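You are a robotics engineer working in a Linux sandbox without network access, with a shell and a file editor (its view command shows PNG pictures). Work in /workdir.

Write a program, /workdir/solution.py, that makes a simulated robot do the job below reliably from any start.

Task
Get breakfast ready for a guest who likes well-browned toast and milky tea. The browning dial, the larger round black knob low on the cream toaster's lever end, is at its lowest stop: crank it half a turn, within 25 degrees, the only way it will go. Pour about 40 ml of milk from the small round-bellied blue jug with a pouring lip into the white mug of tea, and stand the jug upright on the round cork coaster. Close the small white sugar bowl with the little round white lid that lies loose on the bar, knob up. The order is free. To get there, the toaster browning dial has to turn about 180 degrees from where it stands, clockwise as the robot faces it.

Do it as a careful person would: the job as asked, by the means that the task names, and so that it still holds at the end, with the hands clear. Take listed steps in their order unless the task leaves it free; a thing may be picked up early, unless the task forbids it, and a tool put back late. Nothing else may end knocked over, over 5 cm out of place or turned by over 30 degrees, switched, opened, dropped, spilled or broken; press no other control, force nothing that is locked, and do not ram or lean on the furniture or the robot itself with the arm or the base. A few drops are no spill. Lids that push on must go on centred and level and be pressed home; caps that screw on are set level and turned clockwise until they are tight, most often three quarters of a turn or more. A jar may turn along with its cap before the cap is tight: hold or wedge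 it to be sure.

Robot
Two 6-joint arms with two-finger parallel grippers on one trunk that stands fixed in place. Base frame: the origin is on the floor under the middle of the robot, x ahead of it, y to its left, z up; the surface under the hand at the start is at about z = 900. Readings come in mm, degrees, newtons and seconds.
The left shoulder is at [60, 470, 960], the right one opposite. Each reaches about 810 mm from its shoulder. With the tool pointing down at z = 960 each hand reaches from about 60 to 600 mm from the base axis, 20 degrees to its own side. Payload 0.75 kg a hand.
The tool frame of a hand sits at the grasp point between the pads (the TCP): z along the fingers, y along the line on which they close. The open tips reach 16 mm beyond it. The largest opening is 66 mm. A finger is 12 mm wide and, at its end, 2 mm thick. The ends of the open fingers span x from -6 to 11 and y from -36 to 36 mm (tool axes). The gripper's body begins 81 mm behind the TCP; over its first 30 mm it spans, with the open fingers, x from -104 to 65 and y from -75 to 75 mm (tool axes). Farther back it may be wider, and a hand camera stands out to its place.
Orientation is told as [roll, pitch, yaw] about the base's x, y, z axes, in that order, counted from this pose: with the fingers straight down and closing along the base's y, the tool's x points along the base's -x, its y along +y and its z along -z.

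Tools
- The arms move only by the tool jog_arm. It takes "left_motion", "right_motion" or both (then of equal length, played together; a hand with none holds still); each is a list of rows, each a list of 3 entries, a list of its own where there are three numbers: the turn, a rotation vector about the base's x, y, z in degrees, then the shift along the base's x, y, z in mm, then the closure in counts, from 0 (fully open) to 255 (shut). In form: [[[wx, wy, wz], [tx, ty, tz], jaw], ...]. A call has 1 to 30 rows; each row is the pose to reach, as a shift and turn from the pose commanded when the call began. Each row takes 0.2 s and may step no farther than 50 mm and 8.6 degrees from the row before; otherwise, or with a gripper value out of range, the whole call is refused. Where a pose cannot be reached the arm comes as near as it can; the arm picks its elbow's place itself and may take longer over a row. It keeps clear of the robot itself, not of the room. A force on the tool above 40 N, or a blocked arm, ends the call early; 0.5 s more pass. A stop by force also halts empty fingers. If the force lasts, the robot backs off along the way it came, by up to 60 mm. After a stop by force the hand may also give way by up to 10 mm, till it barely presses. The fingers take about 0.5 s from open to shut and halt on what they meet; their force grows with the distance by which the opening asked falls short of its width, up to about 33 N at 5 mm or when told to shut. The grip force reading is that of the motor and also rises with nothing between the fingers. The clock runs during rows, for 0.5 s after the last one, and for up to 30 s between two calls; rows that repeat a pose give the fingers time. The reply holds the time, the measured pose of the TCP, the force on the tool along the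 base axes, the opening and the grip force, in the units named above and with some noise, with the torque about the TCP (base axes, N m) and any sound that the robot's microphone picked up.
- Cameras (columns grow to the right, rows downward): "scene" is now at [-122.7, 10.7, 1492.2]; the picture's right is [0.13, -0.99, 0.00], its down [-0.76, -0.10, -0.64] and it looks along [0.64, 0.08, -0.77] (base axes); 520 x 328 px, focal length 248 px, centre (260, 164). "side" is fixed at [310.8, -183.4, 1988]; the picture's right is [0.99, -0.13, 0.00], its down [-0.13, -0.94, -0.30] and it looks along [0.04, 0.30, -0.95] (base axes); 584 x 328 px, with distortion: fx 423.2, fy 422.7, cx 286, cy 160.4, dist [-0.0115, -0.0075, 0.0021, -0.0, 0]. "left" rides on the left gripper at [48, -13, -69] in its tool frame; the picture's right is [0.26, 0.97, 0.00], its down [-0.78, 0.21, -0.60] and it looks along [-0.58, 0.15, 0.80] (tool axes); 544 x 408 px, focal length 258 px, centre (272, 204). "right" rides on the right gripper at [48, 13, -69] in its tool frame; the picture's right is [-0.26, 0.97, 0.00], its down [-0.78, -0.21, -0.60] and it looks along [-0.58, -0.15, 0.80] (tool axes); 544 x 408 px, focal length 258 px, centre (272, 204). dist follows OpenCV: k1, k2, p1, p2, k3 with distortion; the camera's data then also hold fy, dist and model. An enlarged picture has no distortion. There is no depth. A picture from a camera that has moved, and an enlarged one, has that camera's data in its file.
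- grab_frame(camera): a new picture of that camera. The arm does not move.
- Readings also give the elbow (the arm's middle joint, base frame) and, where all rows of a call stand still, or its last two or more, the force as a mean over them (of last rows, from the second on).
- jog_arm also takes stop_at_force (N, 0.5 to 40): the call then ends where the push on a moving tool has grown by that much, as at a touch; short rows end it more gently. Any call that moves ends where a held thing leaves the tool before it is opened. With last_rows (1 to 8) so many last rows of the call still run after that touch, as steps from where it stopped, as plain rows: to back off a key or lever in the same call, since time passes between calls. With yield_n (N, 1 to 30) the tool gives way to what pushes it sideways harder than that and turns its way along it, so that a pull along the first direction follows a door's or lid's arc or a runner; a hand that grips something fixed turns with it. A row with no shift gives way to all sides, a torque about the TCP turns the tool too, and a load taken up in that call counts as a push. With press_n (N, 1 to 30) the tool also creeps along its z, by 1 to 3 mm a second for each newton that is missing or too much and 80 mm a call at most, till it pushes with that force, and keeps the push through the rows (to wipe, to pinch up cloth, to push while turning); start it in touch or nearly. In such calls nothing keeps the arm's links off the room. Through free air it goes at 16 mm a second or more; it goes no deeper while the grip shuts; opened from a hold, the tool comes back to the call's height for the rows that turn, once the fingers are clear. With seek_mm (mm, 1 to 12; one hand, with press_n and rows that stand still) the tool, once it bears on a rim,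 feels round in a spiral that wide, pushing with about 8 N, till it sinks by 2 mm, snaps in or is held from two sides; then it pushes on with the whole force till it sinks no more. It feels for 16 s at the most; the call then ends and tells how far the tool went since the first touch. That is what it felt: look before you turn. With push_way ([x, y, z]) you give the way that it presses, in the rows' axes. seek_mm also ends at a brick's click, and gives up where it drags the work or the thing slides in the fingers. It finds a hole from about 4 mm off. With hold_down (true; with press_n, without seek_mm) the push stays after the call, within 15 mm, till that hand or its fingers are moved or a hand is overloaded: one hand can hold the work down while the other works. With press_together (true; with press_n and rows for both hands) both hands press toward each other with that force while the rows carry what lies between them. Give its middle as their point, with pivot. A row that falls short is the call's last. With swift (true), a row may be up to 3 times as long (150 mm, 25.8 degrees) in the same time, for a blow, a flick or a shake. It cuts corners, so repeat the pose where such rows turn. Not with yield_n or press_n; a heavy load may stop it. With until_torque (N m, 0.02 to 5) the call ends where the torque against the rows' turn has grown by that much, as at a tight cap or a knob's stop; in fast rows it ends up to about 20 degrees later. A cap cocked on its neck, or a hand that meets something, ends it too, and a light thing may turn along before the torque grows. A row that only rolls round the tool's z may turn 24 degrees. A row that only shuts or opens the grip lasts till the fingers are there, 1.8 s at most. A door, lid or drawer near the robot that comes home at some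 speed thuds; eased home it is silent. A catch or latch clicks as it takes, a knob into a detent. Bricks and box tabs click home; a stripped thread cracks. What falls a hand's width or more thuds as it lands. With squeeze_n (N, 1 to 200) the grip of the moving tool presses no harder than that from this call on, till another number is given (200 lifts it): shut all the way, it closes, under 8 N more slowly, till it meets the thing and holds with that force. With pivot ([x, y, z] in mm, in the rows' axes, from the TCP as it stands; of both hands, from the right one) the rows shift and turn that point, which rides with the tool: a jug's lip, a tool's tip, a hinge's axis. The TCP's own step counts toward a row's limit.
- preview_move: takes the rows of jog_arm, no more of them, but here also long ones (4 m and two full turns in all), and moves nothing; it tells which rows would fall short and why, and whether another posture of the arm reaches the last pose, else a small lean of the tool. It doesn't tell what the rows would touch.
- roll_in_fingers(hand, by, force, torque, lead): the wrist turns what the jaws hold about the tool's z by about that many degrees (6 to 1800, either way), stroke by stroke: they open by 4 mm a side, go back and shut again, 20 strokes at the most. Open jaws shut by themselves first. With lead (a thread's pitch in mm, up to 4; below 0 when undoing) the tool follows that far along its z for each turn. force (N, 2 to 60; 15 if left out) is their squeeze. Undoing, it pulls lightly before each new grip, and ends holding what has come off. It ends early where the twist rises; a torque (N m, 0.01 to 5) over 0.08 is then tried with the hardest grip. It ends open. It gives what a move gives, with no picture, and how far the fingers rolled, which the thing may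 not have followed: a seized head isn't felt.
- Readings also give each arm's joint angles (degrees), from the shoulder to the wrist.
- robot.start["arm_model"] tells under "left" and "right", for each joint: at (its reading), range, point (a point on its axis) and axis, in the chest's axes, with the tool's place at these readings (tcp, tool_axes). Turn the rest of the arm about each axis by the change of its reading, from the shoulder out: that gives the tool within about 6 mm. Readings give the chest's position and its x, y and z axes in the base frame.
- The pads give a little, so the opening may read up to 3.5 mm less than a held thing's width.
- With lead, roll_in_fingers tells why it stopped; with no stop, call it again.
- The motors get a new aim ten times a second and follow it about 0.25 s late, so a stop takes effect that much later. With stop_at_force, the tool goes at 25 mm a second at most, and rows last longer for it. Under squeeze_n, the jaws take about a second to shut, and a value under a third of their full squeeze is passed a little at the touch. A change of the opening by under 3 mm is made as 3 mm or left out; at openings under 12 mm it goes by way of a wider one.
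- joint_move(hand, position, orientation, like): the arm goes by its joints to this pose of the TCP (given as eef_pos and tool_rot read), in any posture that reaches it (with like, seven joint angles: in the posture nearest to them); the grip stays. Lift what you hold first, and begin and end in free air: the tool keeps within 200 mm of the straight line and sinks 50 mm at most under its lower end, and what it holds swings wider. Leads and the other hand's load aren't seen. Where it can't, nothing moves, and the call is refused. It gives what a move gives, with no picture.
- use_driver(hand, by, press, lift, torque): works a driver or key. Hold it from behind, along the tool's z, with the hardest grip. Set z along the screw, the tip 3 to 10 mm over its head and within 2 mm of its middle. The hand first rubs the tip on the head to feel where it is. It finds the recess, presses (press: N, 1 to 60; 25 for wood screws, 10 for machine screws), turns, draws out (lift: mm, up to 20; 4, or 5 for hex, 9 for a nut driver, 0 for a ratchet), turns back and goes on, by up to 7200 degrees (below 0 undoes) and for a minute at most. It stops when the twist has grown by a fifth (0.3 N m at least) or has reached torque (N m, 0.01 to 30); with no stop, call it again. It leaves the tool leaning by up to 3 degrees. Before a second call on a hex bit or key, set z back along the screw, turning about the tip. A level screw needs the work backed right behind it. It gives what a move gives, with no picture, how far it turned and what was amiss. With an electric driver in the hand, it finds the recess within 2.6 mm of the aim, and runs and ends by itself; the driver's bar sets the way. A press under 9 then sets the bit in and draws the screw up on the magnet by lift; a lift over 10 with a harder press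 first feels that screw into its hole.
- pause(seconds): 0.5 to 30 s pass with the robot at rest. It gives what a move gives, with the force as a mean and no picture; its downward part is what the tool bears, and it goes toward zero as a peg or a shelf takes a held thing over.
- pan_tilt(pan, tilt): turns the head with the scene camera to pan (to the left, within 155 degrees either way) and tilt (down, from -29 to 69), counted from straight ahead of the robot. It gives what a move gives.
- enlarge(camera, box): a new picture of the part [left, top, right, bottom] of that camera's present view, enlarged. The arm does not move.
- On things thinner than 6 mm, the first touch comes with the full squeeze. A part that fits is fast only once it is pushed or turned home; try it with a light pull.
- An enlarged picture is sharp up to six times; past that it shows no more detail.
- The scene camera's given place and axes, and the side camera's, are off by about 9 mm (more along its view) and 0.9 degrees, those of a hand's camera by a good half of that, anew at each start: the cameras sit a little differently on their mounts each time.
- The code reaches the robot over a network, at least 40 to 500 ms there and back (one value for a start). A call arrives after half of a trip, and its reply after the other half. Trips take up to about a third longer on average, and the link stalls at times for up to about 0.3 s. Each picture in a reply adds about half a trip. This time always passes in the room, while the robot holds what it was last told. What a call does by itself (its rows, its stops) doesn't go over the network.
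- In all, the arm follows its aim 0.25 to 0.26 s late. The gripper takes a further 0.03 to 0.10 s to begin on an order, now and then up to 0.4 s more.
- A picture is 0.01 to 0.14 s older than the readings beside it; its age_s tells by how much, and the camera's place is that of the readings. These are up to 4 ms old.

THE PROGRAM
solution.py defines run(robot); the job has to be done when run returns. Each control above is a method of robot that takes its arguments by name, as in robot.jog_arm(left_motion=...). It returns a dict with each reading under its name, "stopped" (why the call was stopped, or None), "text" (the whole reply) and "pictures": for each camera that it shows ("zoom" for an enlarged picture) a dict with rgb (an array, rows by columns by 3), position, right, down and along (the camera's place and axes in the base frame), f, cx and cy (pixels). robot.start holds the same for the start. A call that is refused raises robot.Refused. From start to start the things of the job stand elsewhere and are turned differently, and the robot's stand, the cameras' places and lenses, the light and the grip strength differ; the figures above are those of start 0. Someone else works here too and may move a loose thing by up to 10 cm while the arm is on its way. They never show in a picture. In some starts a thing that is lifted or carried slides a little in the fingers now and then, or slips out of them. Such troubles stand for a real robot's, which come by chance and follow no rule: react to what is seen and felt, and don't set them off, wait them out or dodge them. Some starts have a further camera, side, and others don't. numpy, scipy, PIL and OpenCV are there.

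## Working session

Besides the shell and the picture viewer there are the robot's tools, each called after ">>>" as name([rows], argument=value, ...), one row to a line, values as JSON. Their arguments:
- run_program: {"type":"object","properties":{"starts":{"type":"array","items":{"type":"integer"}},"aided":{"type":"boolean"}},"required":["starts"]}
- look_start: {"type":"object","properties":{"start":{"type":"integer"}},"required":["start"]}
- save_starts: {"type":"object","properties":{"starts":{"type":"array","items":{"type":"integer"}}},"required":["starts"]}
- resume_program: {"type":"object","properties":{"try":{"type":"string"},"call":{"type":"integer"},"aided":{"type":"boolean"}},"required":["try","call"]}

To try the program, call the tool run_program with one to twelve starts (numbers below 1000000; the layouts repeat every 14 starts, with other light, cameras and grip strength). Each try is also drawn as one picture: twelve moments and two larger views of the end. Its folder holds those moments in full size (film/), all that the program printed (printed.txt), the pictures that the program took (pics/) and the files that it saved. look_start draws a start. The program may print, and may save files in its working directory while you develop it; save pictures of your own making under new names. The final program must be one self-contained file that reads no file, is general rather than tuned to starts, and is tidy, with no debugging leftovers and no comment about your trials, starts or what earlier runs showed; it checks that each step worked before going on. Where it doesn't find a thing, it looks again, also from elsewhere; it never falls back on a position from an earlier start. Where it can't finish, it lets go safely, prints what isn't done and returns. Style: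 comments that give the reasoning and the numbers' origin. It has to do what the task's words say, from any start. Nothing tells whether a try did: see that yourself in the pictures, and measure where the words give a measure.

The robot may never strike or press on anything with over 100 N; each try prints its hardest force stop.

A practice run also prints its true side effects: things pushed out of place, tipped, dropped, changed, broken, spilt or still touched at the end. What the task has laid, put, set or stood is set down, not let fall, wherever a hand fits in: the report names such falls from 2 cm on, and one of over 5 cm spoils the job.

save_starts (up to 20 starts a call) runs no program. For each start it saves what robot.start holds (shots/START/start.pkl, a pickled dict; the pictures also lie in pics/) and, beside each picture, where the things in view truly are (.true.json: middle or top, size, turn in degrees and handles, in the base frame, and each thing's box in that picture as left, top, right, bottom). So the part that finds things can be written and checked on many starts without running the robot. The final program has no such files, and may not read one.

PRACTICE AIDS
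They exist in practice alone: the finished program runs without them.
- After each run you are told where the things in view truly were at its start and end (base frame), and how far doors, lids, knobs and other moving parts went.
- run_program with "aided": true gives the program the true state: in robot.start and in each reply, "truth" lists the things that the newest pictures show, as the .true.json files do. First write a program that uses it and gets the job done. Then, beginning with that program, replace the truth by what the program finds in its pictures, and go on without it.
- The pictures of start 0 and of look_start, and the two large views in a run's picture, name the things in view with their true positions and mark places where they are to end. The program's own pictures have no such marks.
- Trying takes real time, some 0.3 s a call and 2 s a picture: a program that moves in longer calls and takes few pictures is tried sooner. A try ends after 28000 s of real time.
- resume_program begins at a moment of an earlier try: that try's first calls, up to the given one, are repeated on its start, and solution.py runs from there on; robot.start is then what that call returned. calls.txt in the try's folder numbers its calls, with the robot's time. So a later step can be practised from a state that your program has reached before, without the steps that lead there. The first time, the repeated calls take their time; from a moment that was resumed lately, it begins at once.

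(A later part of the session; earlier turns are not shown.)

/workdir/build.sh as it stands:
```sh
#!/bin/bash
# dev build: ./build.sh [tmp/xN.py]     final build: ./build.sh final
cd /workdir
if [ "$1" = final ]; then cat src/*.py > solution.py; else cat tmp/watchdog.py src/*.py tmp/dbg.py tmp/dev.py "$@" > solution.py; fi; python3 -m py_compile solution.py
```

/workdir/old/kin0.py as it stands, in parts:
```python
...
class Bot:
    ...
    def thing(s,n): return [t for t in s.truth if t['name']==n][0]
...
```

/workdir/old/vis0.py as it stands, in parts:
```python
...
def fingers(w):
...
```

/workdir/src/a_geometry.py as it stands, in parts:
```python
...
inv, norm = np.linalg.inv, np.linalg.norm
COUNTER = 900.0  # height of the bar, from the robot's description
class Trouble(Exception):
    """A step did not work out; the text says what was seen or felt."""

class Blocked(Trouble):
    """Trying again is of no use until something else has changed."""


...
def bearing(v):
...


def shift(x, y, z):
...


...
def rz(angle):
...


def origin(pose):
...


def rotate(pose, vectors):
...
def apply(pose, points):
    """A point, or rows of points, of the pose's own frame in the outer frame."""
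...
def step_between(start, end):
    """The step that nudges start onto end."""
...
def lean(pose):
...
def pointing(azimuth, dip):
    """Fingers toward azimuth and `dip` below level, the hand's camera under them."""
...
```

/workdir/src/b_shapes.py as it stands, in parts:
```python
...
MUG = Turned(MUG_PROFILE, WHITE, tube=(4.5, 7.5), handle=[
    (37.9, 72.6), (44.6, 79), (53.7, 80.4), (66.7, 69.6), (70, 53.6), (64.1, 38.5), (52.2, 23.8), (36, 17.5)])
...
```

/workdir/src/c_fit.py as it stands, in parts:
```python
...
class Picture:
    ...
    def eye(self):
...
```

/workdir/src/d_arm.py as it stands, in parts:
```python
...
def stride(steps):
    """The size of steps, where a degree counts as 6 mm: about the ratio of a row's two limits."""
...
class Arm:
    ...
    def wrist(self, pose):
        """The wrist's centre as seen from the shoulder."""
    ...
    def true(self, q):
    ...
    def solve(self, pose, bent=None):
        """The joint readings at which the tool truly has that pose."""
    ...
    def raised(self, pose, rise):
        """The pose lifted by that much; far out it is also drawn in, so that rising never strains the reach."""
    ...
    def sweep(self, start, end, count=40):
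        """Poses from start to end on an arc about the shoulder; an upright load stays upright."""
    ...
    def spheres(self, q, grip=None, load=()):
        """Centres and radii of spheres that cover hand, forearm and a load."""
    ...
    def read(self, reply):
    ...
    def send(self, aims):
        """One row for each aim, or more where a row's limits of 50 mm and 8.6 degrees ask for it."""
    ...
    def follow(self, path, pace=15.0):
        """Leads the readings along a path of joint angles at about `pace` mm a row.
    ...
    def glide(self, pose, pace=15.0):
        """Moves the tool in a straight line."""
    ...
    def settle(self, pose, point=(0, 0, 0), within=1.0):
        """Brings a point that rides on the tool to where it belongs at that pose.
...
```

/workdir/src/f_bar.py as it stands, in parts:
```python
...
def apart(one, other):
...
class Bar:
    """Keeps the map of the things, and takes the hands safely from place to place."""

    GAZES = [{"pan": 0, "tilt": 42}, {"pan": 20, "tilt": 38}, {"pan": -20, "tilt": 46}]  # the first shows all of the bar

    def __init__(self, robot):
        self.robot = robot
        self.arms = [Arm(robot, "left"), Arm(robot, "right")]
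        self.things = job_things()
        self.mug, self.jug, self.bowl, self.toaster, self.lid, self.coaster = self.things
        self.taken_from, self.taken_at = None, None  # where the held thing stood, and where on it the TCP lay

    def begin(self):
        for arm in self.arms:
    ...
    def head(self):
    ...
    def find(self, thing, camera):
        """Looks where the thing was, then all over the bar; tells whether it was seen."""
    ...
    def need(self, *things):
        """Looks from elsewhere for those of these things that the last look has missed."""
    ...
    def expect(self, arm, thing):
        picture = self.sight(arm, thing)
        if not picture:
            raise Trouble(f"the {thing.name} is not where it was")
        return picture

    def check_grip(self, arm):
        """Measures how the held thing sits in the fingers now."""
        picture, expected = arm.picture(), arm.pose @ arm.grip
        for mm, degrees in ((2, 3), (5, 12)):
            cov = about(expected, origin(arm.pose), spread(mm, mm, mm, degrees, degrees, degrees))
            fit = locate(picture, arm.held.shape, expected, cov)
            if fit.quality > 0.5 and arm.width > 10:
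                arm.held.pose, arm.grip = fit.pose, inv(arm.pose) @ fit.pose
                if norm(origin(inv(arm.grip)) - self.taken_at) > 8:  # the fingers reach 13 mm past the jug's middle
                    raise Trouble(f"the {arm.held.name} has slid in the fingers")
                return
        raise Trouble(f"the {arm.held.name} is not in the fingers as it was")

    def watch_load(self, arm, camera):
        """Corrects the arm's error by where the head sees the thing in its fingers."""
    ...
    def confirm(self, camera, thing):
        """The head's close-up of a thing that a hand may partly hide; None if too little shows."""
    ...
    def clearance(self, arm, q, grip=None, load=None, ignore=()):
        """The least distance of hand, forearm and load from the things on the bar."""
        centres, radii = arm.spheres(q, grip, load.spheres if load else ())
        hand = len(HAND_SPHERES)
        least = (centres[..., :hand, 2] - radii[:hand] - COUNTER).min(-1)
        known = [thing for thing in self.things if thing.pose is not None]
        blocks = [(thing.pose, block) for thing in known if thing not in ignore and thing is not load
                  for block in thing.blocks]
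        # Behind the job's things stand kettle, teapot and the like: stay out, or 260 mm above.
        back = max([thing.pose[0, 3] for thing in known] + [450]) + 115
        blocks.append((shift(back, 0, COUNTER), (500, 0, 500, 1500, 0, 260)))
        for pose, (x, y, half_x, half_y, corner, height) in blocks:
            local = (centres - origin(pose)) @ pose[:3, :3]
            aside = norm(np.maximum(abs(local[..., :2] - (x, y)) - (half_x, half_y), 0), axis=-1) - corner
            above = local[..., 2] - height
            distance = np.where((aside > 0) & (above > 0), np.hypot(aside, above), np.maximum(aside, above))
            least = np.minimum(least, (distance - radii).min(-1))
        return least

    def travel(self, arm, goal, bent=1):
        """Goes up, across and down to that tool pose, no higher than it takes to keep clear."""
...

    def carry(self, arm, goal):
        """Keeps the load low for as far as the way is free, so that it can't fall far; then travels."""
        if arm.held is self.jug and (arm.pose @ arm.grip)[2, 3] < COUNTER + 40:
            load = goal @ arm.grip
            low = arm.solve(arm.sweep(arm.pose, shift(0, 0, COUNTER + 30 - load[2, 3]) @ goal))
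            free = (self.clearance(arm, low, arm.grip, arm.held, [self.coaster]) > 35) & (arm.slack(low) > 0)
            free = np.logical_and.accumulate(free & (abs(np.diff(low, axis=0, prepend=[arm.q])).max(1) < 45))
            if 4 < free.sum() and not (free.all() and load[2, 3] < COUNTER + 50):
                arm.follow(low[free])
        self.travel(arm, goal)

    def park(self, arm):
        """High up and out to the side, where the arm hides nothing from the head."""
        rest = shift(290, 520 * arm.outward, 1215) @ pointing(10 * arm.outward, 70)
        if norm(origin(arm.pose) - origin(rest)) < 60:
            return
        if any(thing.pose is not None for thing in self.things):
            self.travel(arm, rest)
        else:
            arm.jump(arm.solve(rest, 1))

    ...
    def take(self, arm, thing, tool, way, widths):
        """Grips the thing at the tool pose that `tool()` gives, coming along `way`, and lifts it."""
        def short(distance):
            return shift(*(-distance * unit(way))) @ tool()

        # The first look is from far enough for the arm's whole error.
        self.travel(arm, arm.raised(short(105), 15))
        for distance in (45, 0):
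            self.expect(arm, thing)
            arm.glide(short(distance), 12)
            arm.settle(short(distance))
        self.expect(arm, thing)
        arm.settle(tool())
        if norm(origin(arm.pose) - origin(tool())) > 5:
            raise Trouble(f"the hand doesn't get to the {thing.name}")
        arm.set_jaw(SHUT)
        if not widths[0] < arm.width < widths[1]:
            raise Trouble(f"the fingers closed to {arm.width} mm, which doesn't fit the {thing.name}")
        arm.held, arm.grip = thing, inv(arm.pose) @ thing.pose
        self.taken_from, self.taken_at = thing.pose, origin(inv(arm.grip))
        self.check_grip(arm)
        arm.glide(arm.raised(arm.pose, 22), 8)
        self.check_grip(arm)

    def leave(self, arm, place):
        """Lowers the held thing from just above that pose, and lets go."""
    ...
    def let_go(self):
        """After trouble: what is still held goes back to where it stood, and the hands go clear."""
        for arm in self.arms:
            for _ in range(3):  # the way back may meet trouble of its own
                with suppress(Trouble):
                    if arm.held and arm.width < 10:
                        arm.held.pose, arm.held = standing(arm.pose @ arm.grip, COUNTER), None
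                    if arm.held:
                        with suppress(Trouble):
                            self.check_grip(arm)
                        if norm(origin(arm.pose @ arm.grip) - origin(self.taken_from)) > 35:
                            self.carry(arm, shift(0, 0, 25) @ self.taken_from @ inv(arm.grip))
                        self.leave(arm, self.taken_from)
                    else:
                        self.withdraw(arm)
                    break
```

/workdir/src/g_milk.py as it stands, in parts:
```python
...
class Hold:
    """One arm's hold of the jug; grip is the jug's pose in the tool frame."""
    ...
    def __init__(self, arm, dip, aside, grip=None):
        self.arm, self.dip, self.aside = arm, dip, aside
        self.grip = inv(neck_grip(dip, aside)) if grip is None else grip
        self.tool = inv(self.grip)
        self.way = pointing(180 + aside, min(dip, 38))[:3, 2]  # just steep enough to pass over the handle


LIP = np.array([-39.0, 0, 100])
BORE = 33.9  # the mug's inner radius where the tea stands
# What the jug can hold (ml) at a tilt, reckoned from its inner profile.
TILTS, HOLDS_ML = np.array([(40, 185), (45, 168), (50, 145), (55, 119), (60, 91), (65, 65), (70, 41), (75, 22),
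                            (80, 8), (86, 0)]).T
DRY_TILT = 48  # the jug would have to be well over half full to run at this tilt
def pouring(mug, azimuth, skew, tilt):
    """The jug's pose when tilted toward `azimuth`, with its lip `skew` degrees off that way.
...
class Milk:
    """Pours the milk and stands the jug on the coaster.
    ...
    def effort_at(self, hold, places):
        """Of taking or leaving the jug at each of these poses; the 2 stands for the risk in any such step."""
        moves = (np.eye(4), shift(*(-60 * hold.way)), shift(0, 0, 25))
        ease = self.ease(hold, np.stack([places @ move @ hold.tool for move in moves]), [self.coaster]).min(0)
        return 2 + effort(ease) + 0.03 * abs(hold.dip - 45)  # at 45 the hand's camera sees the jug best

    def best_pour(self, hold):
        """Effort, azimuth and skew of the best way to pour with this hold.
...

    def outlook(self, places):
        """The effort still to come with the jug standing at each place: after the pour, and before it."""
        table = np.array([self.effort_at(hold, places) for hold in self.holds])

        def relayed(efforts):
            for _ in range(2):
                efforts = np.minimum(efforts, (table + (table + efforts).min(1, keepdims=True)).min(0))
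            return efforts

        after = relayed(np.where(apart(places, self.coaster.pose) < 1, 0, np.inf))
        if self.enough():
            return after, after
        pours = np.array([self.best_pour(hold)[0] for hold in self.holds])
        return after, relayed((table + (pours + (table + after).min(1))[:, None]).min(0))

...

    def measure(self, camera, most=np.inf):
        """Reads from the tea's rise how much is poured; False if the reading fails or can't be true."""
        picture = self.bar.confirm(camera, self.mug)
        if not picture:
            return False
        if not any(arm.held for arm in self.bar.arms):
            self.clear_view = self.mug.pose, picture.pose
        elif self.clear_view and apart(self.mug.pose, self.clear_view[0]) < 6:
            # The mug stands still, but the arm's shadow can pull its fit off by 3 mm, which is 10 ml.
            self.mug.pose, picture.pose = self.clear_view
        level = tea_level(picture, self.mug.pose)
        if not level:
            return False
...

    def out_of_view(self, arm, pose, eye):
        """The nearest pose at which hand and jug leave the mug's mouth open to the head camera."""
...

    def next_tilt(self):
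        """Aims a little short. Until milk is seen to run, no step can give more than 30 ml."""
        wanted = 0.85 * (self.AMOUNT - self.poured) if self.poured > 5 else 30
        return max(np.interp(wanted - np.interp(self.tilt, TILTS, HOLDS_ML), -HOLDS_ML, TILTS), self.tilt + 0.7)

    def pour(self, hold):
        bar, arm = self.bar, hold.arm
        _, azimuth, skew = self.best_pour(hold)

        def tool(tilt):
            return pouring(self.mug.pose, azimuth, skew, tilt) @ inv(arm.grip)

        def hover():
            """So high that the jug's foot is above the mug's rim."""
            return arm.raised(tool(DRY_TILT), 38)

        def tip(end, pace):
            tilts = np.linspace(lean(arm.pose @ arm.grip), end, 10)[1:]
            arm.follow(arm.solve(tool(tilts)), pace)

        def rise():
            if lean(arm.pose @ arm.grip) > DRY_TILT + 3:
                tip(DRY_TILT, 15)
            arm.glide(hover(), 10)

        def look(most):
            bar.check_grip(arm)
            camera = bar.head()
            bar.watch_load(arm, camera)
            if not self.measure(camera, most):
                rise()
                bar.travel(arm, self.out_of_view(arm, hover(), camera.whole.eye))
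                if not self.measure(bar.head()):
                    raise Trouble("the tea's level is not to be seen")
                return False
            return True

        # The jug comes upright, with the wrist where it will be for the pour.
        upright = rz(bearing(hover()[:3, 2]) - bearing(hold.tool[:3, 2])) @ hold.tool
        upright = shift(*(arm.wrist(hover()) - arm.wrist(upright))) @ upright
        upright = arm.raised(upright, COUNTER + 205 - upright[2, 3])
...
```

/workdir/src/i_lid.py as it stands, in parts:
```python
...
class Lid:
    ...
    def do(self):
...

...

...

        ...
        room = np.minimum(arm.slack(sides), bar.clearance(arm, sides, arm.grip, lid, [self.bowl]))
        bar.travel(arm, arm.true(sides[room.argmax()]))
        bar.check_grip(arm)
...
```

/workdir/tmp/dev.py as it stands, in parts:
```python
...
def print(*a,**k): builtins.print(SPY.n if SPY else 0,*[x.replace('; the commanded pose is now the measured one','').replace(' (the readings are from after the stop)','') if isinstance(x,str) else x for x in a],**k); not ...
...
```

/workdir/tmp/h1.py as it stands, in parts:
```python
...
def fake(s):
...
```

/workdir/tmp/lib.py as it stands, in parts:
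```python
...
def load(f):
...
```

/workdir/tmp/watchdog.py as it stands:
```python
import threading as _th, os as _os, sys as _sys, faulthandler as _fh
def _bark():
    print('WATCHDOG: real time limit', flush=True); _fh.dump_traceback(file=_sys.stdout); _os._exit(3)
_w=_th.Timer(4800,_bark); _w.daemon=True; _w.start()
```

```bash
cd /workdir; mkdir -p old/src_017; cp src/*.py old/src_017/; python3 - <<'E'
def sub(f,a,b):
    s=open(f).read(); assert s.count(a)==1,(f,a,s.count(a)); open(f,'w').write(s.replace(a,b))
def between(f,a,b,new):
    s=open(f).read(); i=s.index(a); j=s.index(b,i) if b else len(s); open(f,'w').write(s[:i]+new+s[j:])
sub('src/a_geometry.py','''class Blocked(Trouble):''','''class Moved(Trouble):
    """A thing is not where it was last seen."""

    def __init__(self, thing):
        super().__init__(f"the {thing.name} is not where it was")
        self.thing = thing


class Blocked(Trouble):''')
f='src/f_bar.py'
s=open(f).read(); s=s.replace('raise Trouble(f"the {thing.name} is not where it was")','raise Moved(thing)'); open(f,'w').write(s)
sub(f,'''                if norm(origin(inv(arm.grip)) - self.taken_at) > 8:  # the fingers reach 13 mm past the jug's middle
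                    raise Trouble(f"the {arm.held.name} has slid in the fingers")
''','''                if apply(arm.grip, self.taken_at)[2] > 7:  # the fingers reach 14 mm past the jug's middle
                    raise Trouble(f"the {arm.held.name} has slid toward the fingers' ends")
''')
sub(f,'''        """The least distance of hand, forearm and load from the things on the bar."""
        centres, radii = arm.spheres(q, grip, load.spheres if load else ())
''','''        """The least distance of hand, forearm and load from the things on the bar; loads pass over the coaster."""
        centres, radii = arm.spheres(q, grip, load.spheres if load else ())
        ignore = [*ignore, load, self.coaster] if load else ignore
''')
sub(f,'''        blocks = [(thing.pose, block) for thing in known if thing not in ignore and thing is not load
                  for block in thing.blocks]
''','''        blocks = [(thing.pose, block) for thing in known if thing not in ignore for block in thing.blocks]
''')
between(f,'    def carry(self','    def park(','''    def carry(self, arm, goal):
        """Travels with the load just over the bar for the longest free stretch, so that it can't fall far."""
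        ends = [shift(0, 0, COUNTER + self.LIFT - (end @ arm.grip)[2, 3]) @ end for end in (arm.pose, goal)]
        low = arm.sweep(*ends)
        q = arm.solve(low)
        free = (self.clearance(arm, q, arm.grip, arm.held) > 30) & (arm.slack(q) > 0)
        stretches = np.split(low, np.flatnonzero(np.diff(free)) + 1)[0 if free[0] else 1::2]
        stretch = max(stretches, key=len, default=low[:1])
        if apart(stretch[0] @ arm.grip, stretch[-1] @ arm.grip) > 50:
            for pose in (stretch[0], stretch[-1]):
                if stride(step_between(arm.pose, pose[None])) > 10:
                    self.travel(arm, pose)
        self.travel(arm, goal)

''')
sub(f,'''# the first shows all of the bar
''','''# the first shows all of the bar
    LIFT = 20  # of a load over the bar: the coaster's height, and twice what the arm may be off in height
''')
sub(f,'arm.glide(arm.raised(arm.pose, 22), 8)','arm.glide(arm.raised(arm.pose, self.LIFT), 8)')
sub(f,'self.carry(arm, shift(0, 0, 25) @ self.taken_from @ inv(arm.grip))','self.carry(arm, shift(0, 0, self.LIFT) @ self.taken_from @ inv(arm.grip))')
sub('src/i_lid.py','bar.travel(arm, arm.true(sides[room.argmax()]))','bar.carry(arm, arm.true(sides[room.argmax()]))')
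f='src/g_milk.py'
sub(f,'''        self.way = pointing(180 + aside, min(dip, 38))[:3, 2]  # just steep enough to pass over the handle
''','''        self.way = pointing(180 + aside, min(dip, 38))[:3, 2]  # just steep enough to pass over the handle

    def as_seen(self):
        """The same hold, with the jug as it was last seen in the fingers."""
        return Hold(self.arm, self.dip, self.aside, self.arm.grip)
''')
sub(f,'np.stack([places @ move @ hold.tool for move in moves]), [self.coaster]).min(0)','np.stack([places @ move @ hold.tool for move in moves])).min(0)')
sub(f,'moves = (np.eye(4), shift(*(-60 * hold.way)), shift(0, 0, 25))','moves = (np.eye(4), shift(*(-60 * hold.way)), shift(0, 0, self.bar.LIFT))')
between(f,'    def outlook(self','    def measure(','''    def outlook(self, allowed):
        """Places for the jug, and the effort still to come from each: after the pour, and before it."""
        places = self.places()
        table = np.array([self.effort_at(hold, places) for hold in self.holds])

        def relayed(efforts):
            for _ in range(2):
                efforts = np.minimum(efforts, (table + (table + efforts).min(1, keepdims=True)).min(0))
            return efforts

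        after = before = relayed(np.where(apart(places, self.coaster.pose) < 1, 0, np.inf))
        if self.due():
            pours = np.array([self.best_pour(hold)[0] for hold in self.holds])
            before = relayed((table + (pours + (table + after).min(1))[:, None]).min(0))
        chosen = allowed(places) if allowed else slice(None)
        return places[chosen], after[chosen], before[chosen]

    def next_step(self, hold, outlook):
        """The least effort still to come in this hold, and the place to set the jug down at; None to pour first."""
        places, after, before = outlook
        leaving = self.effort_at(hold, places)
        efforts = leaving + (before if self.due() else after)
        pouring_now = self.best_pour(hold)[0] + (leaving + after).min() if self.due() else np.inf
        if pouring_now < min(efforts.min() + 1, 1000):
            return pouring_now, None
        return efforts.min(), places[efforts.argmin()].copy()

    # Measuring

    def due(self):
        return self.poured < self.AMOUNT - 6 and self.tilt < TILTS[-1]

''')
between(f,'    def next_tilt(self','',
'''    def next_tilt(self):
        """Aims a little short. Until milk is seen to run, no step can give more than 30 ml."""
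        wanted = 0.85 * (self.AMOUNT - self.poured) if self.poured > 5 else 30
        return max(np.interp(wanted - np.interp(self.tilt, TILTS, HOLDS_ML), -HOLDS_ML, TILTS), self.tilt + 1)

    def pour(self, hold):
        """Tilts step by step till there is enough, or till the jug has turned in the fingers beyond the arm's reach."""
        bar, arm = self.bar, hold.arm
        _, *way = self.best_pour(hold)

        def tool(tilt):
            return pouring(self.mug.pose, *way, tilt) @ inv(arm.grip)

        def slack():
            return arm.slack(arm.solve(tool(np.array([DRY_TILT, self.next_tilt()])))).min()

        def hover():
            """So high that the jug's foot is above the mug's rim."""
            return arm.raised(tool(DRY_TILT), 38)

        def tip(end, pace):
            tilts = np.linspace(lean(arm.pose @ arm.grip), end, 10)[1:]
            arm.follow(arm.solve(tool(tilts)), pace)

        def rise():
            if lean(arm.pose @ arm.grip) > DRY_TILT + 3:
                tip(DRY_TILT, 15)
            arm.glide(hover(), 10)

        def look(most):
            """Measures the milk, and tells whether the jug could stay over the mug for that."""
            bar.check_grip(arm)
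            camera = bar.head()
            bar.watch_load(arm, camera)
            if self.measure(camera, most):
                return True
            rise()
            bar.travel(arm, self.out_of_view(arm, hover(), camera.whole.eye))
            if not self.measure(bar.head()):
                raise Trouble("the tea's level is not to be seen")
            return False

        # The jug comes upright, with the wrist where it will be for the pour and its foot 20 mm over the mug.
        upright = rz(bearing(hover()[:3, 2]) - bearing(hold.tool[:3, 2])) @ hold.tool
        upright = shift(*(arm.wrist(hover()) - arm.wrist(upright))) @ upright
        upright = arm.raised(upright, COUNTER + MUG.height + 20 - (upright @ arm.grip)[2, 3])
        bar.carry(arm, upright)
        bar.check_grip(arm)
        bar.watch_load(arm, bar.head())
        _, *way = self.best_pour(hold.as_seen())
        least_slack = min(slack(), 1) - 2
        self.tilt -= 1.5 * (self.poured > 5)  # by so much the same tilt may read differently from last time
        try:
            bar.travel(arm, hover())
            in_place = look(8)
            for _ in range(12):
                if self.poured > self.AMOUNT - 3 or self.tilt >= TILTS[-1]:
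                    break
                if not in_place:
                    bar.travel(arm, hover())
                    bar.check_grip(arm)
                if slack() < least_slack:
                    break
                if lean(arm.pose @ arm.grip) < DRY_TILT + 3:
                    arm.glide(tool(DRY_TILT), 6)
                    arm.settle(tool(DRY_TILT), apply(arm.grip, LIP), 1.5)
                    tip(max(DRY_TILT, self.tilt - 3), 8)
                tilt, before = self.next_tilt(), self.tilt
                tip(tilt, 4)
                arm.send([arm.aim] * 8)  # 2 s for the stream to end
                self.tilt = max(lean(arm.pose @ arm.grip), before + 0.5)
                in_place = look(np.interp(before, TILTS, HOLDS_ML) - np.interp(tilt, TILTS, HOLDS_ML) + 12)
        finally:
            if arm.width > 10:
                if apart(arm.pose @ arm.grip @ shift(*LIP), self.mug.pose) < 30:
                    rise()
                bar.travel(arm, upright)
        bar.check_grip(arm)

    def set_down(self, arm, place):
        bar = self.bar
        on_coaster = apart(place, self.coaster.pose) < 1
        bar.carry(arm, arm.raised(place @ inv(arm.grip), bar.LIFT))
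        bar.check_grip(arm)
        camera = bar.head()
        bar.watch_load(arm, camera)
        if on_coaster and bar.confirm(camera, self.coaster):
            place[:2, 3] = self.coaster.pose[:2, 3]
        bar.leave(arm, place)

    def on_coaster(self):
        return apart(self.jug.pose, self.coaster.pose) < self.CENTRED

    def lack(self):
        """What is still to be done, by a new look; empty if nothing."""
        self.bar.need(self.jug, self.mug, self.coaster)
        self.measure(self.bar.head())
        if self.poured < self.AMOUNT - 6:
            return f"only {max(self.poured, 0):.0f} ml of milk are in the tea"
        return "" if self.on_coaster() else "the jug is not on the coaster"

    def do(self, allowed=None):
        """Takes the jug once, pours if that is due, and sets it down; if given, only at allowed places."""
        if not allowed and not self.due() and self.on_coaster():
            raise Blocked("the jug is empty")
        bar, jug, outlook = self.bar, self.jug, self.outlook(allowed)
        efforts = [self.effort_at(hold, jug.pose[None])[0] for hold in self.holds]
        efforts = [first + self.next_step(hold, outlook)[0] if first < 1000 and len(outlook[0]) else np.inf
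                   for hold, first in zip(self.holds, efforts)]
        if min(efforts) > 1000:
            raise Blocked("the hands can't bring the jug to both the mug and the coaster")
        hold = self.holds[np.argmin(efforts)]
        bar.take(hold.arm, jug, lambda: jug.pose @ hold.tool, rotate(jug.pose, hold.way), (52, 63))
        for _ in range(5):  # the jug may turn in the fingers, and things may be moved: each step is planned anew
            rest, place = self.next_step(hold.as_seen(), outlook)
            if rest > 1000:
                break
            try:
                if place is not None:
                    return self.set_down(hold.arm, place)
                self.pour(hold.as_seen())
            except Moved as moved:
                if not bar.find(moved.thing, bar.head()):
                    raise
                outlook = self.outlook(allowed)
        raise Trouble("this hold of the jug leads no further")
''')
E
cat > tmp/h8.py <<'E'
from h1 import *
for s in map(int,sys.argv[1:]) if sys.argv[1:] else range(14):
    bar=fake(s); m=Milk(bar); out=[]; t0=time.time()
    for t in bar.things: t.seen=True
    for step in range(5):
        if not m.due() and m.on_coaster(): break
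        O=m.outlook(None)
        E=[m.effort_at(h,bar.jug.pose[None])[0] for h in m.holds]
        E2=[f+m.next_step(h,O)[0] if f<1000 else np.inf for h,f in zip(m.holds,E)]
        i=np.argmin(E2); h=m.holds[i]; r,P=m.next_step(h,O); po=P is None; txt=""
        if po: txt="pour(%.1f az%d sk%d) "%m.best_pour(h); m.poured=40; r,P=m.next_step(h,O)
        out.append(f"{h.arm.side[0]} {h.dip}/{h.aside} e{E[i]:.1f} "+txt+f"-> {origin(P).round().astype(int)} e{m.effort_at(h,P[None])[0]:.1f}")
        bar.jug.pose=P
    print(s,'%.0fs'%(time.time()-t0),' | '.join(out),flush=True)
E
cd tmp; python3 h8.py
```

```text
0 2s l 45/47 e3.0 pour(2.2 az220 sk10) -> [386 408 906] e3.0
1 5s l 45/-25 e3.0 -> [480   0 900] e3.0 | r 45/47 e3.0 pour(2.3 az290 sk20) -> [480   0 900] e3.0 | l 45/-25 e3.0 -> [464 358 906] e3.0
2 2s r 25/-22 e3.6 pour(2.2 az110 sk-20) -> [322 200 906] e5.7
3 7s l 45/140 e3.0 -> [360   0 900] e3.0 | r 45/-47 e3.0 pour(0.9 az130 sk0) -> [360   0 900] e3.0 | l 45/-47 e3.0 -> [350 302 906] e3.0
4 6s r 45/47 e3.0 pour(4.6 az280 sk33) -> [360 -80 900] e3.0 | l 45/0 e3.0 -> [430 264 906] e3.0
5 3s l 45/-47 e3.0 pour(2.2 az60 sk-10) -> [297 430 906] e3.0
6 3s l 45/-47 e3.0 pour(3.0 az60 sk-20) -> [356 388 906] e3.0
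7 3s l 45/47 e3.0 pour(3.1 az240 sk20) -> [438 232 906] e3.0
8 2s r 45/47 e3.0 pour(3.7 az290 sk27) -> [344 121 906] e3.5
9 3s r 25/22 e4.6 pour(1.3 az310 sk10) -> [289 221 906] e6.7
10 3s l 45/47 e3.0 pour(6.0 az210 sk33) -> [283 348 906] e3.0
11 4s r 45/-47 e4.1 pour(5.5 az140 sk-33) -> [400 -40 900] e3.0 | l 45/-140 e3.0 -> [437 248 906] e3.0
12 5s l 45/-47 e3.3 -> [360 -40 900] e3.0 | r 45/47 e3.0 pour(5.0 az290 sk33) -> [309 135 906] e3.4
13 3s l 45/47 e3.0 pour(5.7 az200 sk33) -> [339 271 906] e3.0
```

```bash
cd /workdir; ./build.sh
```

```text
(no output)
```

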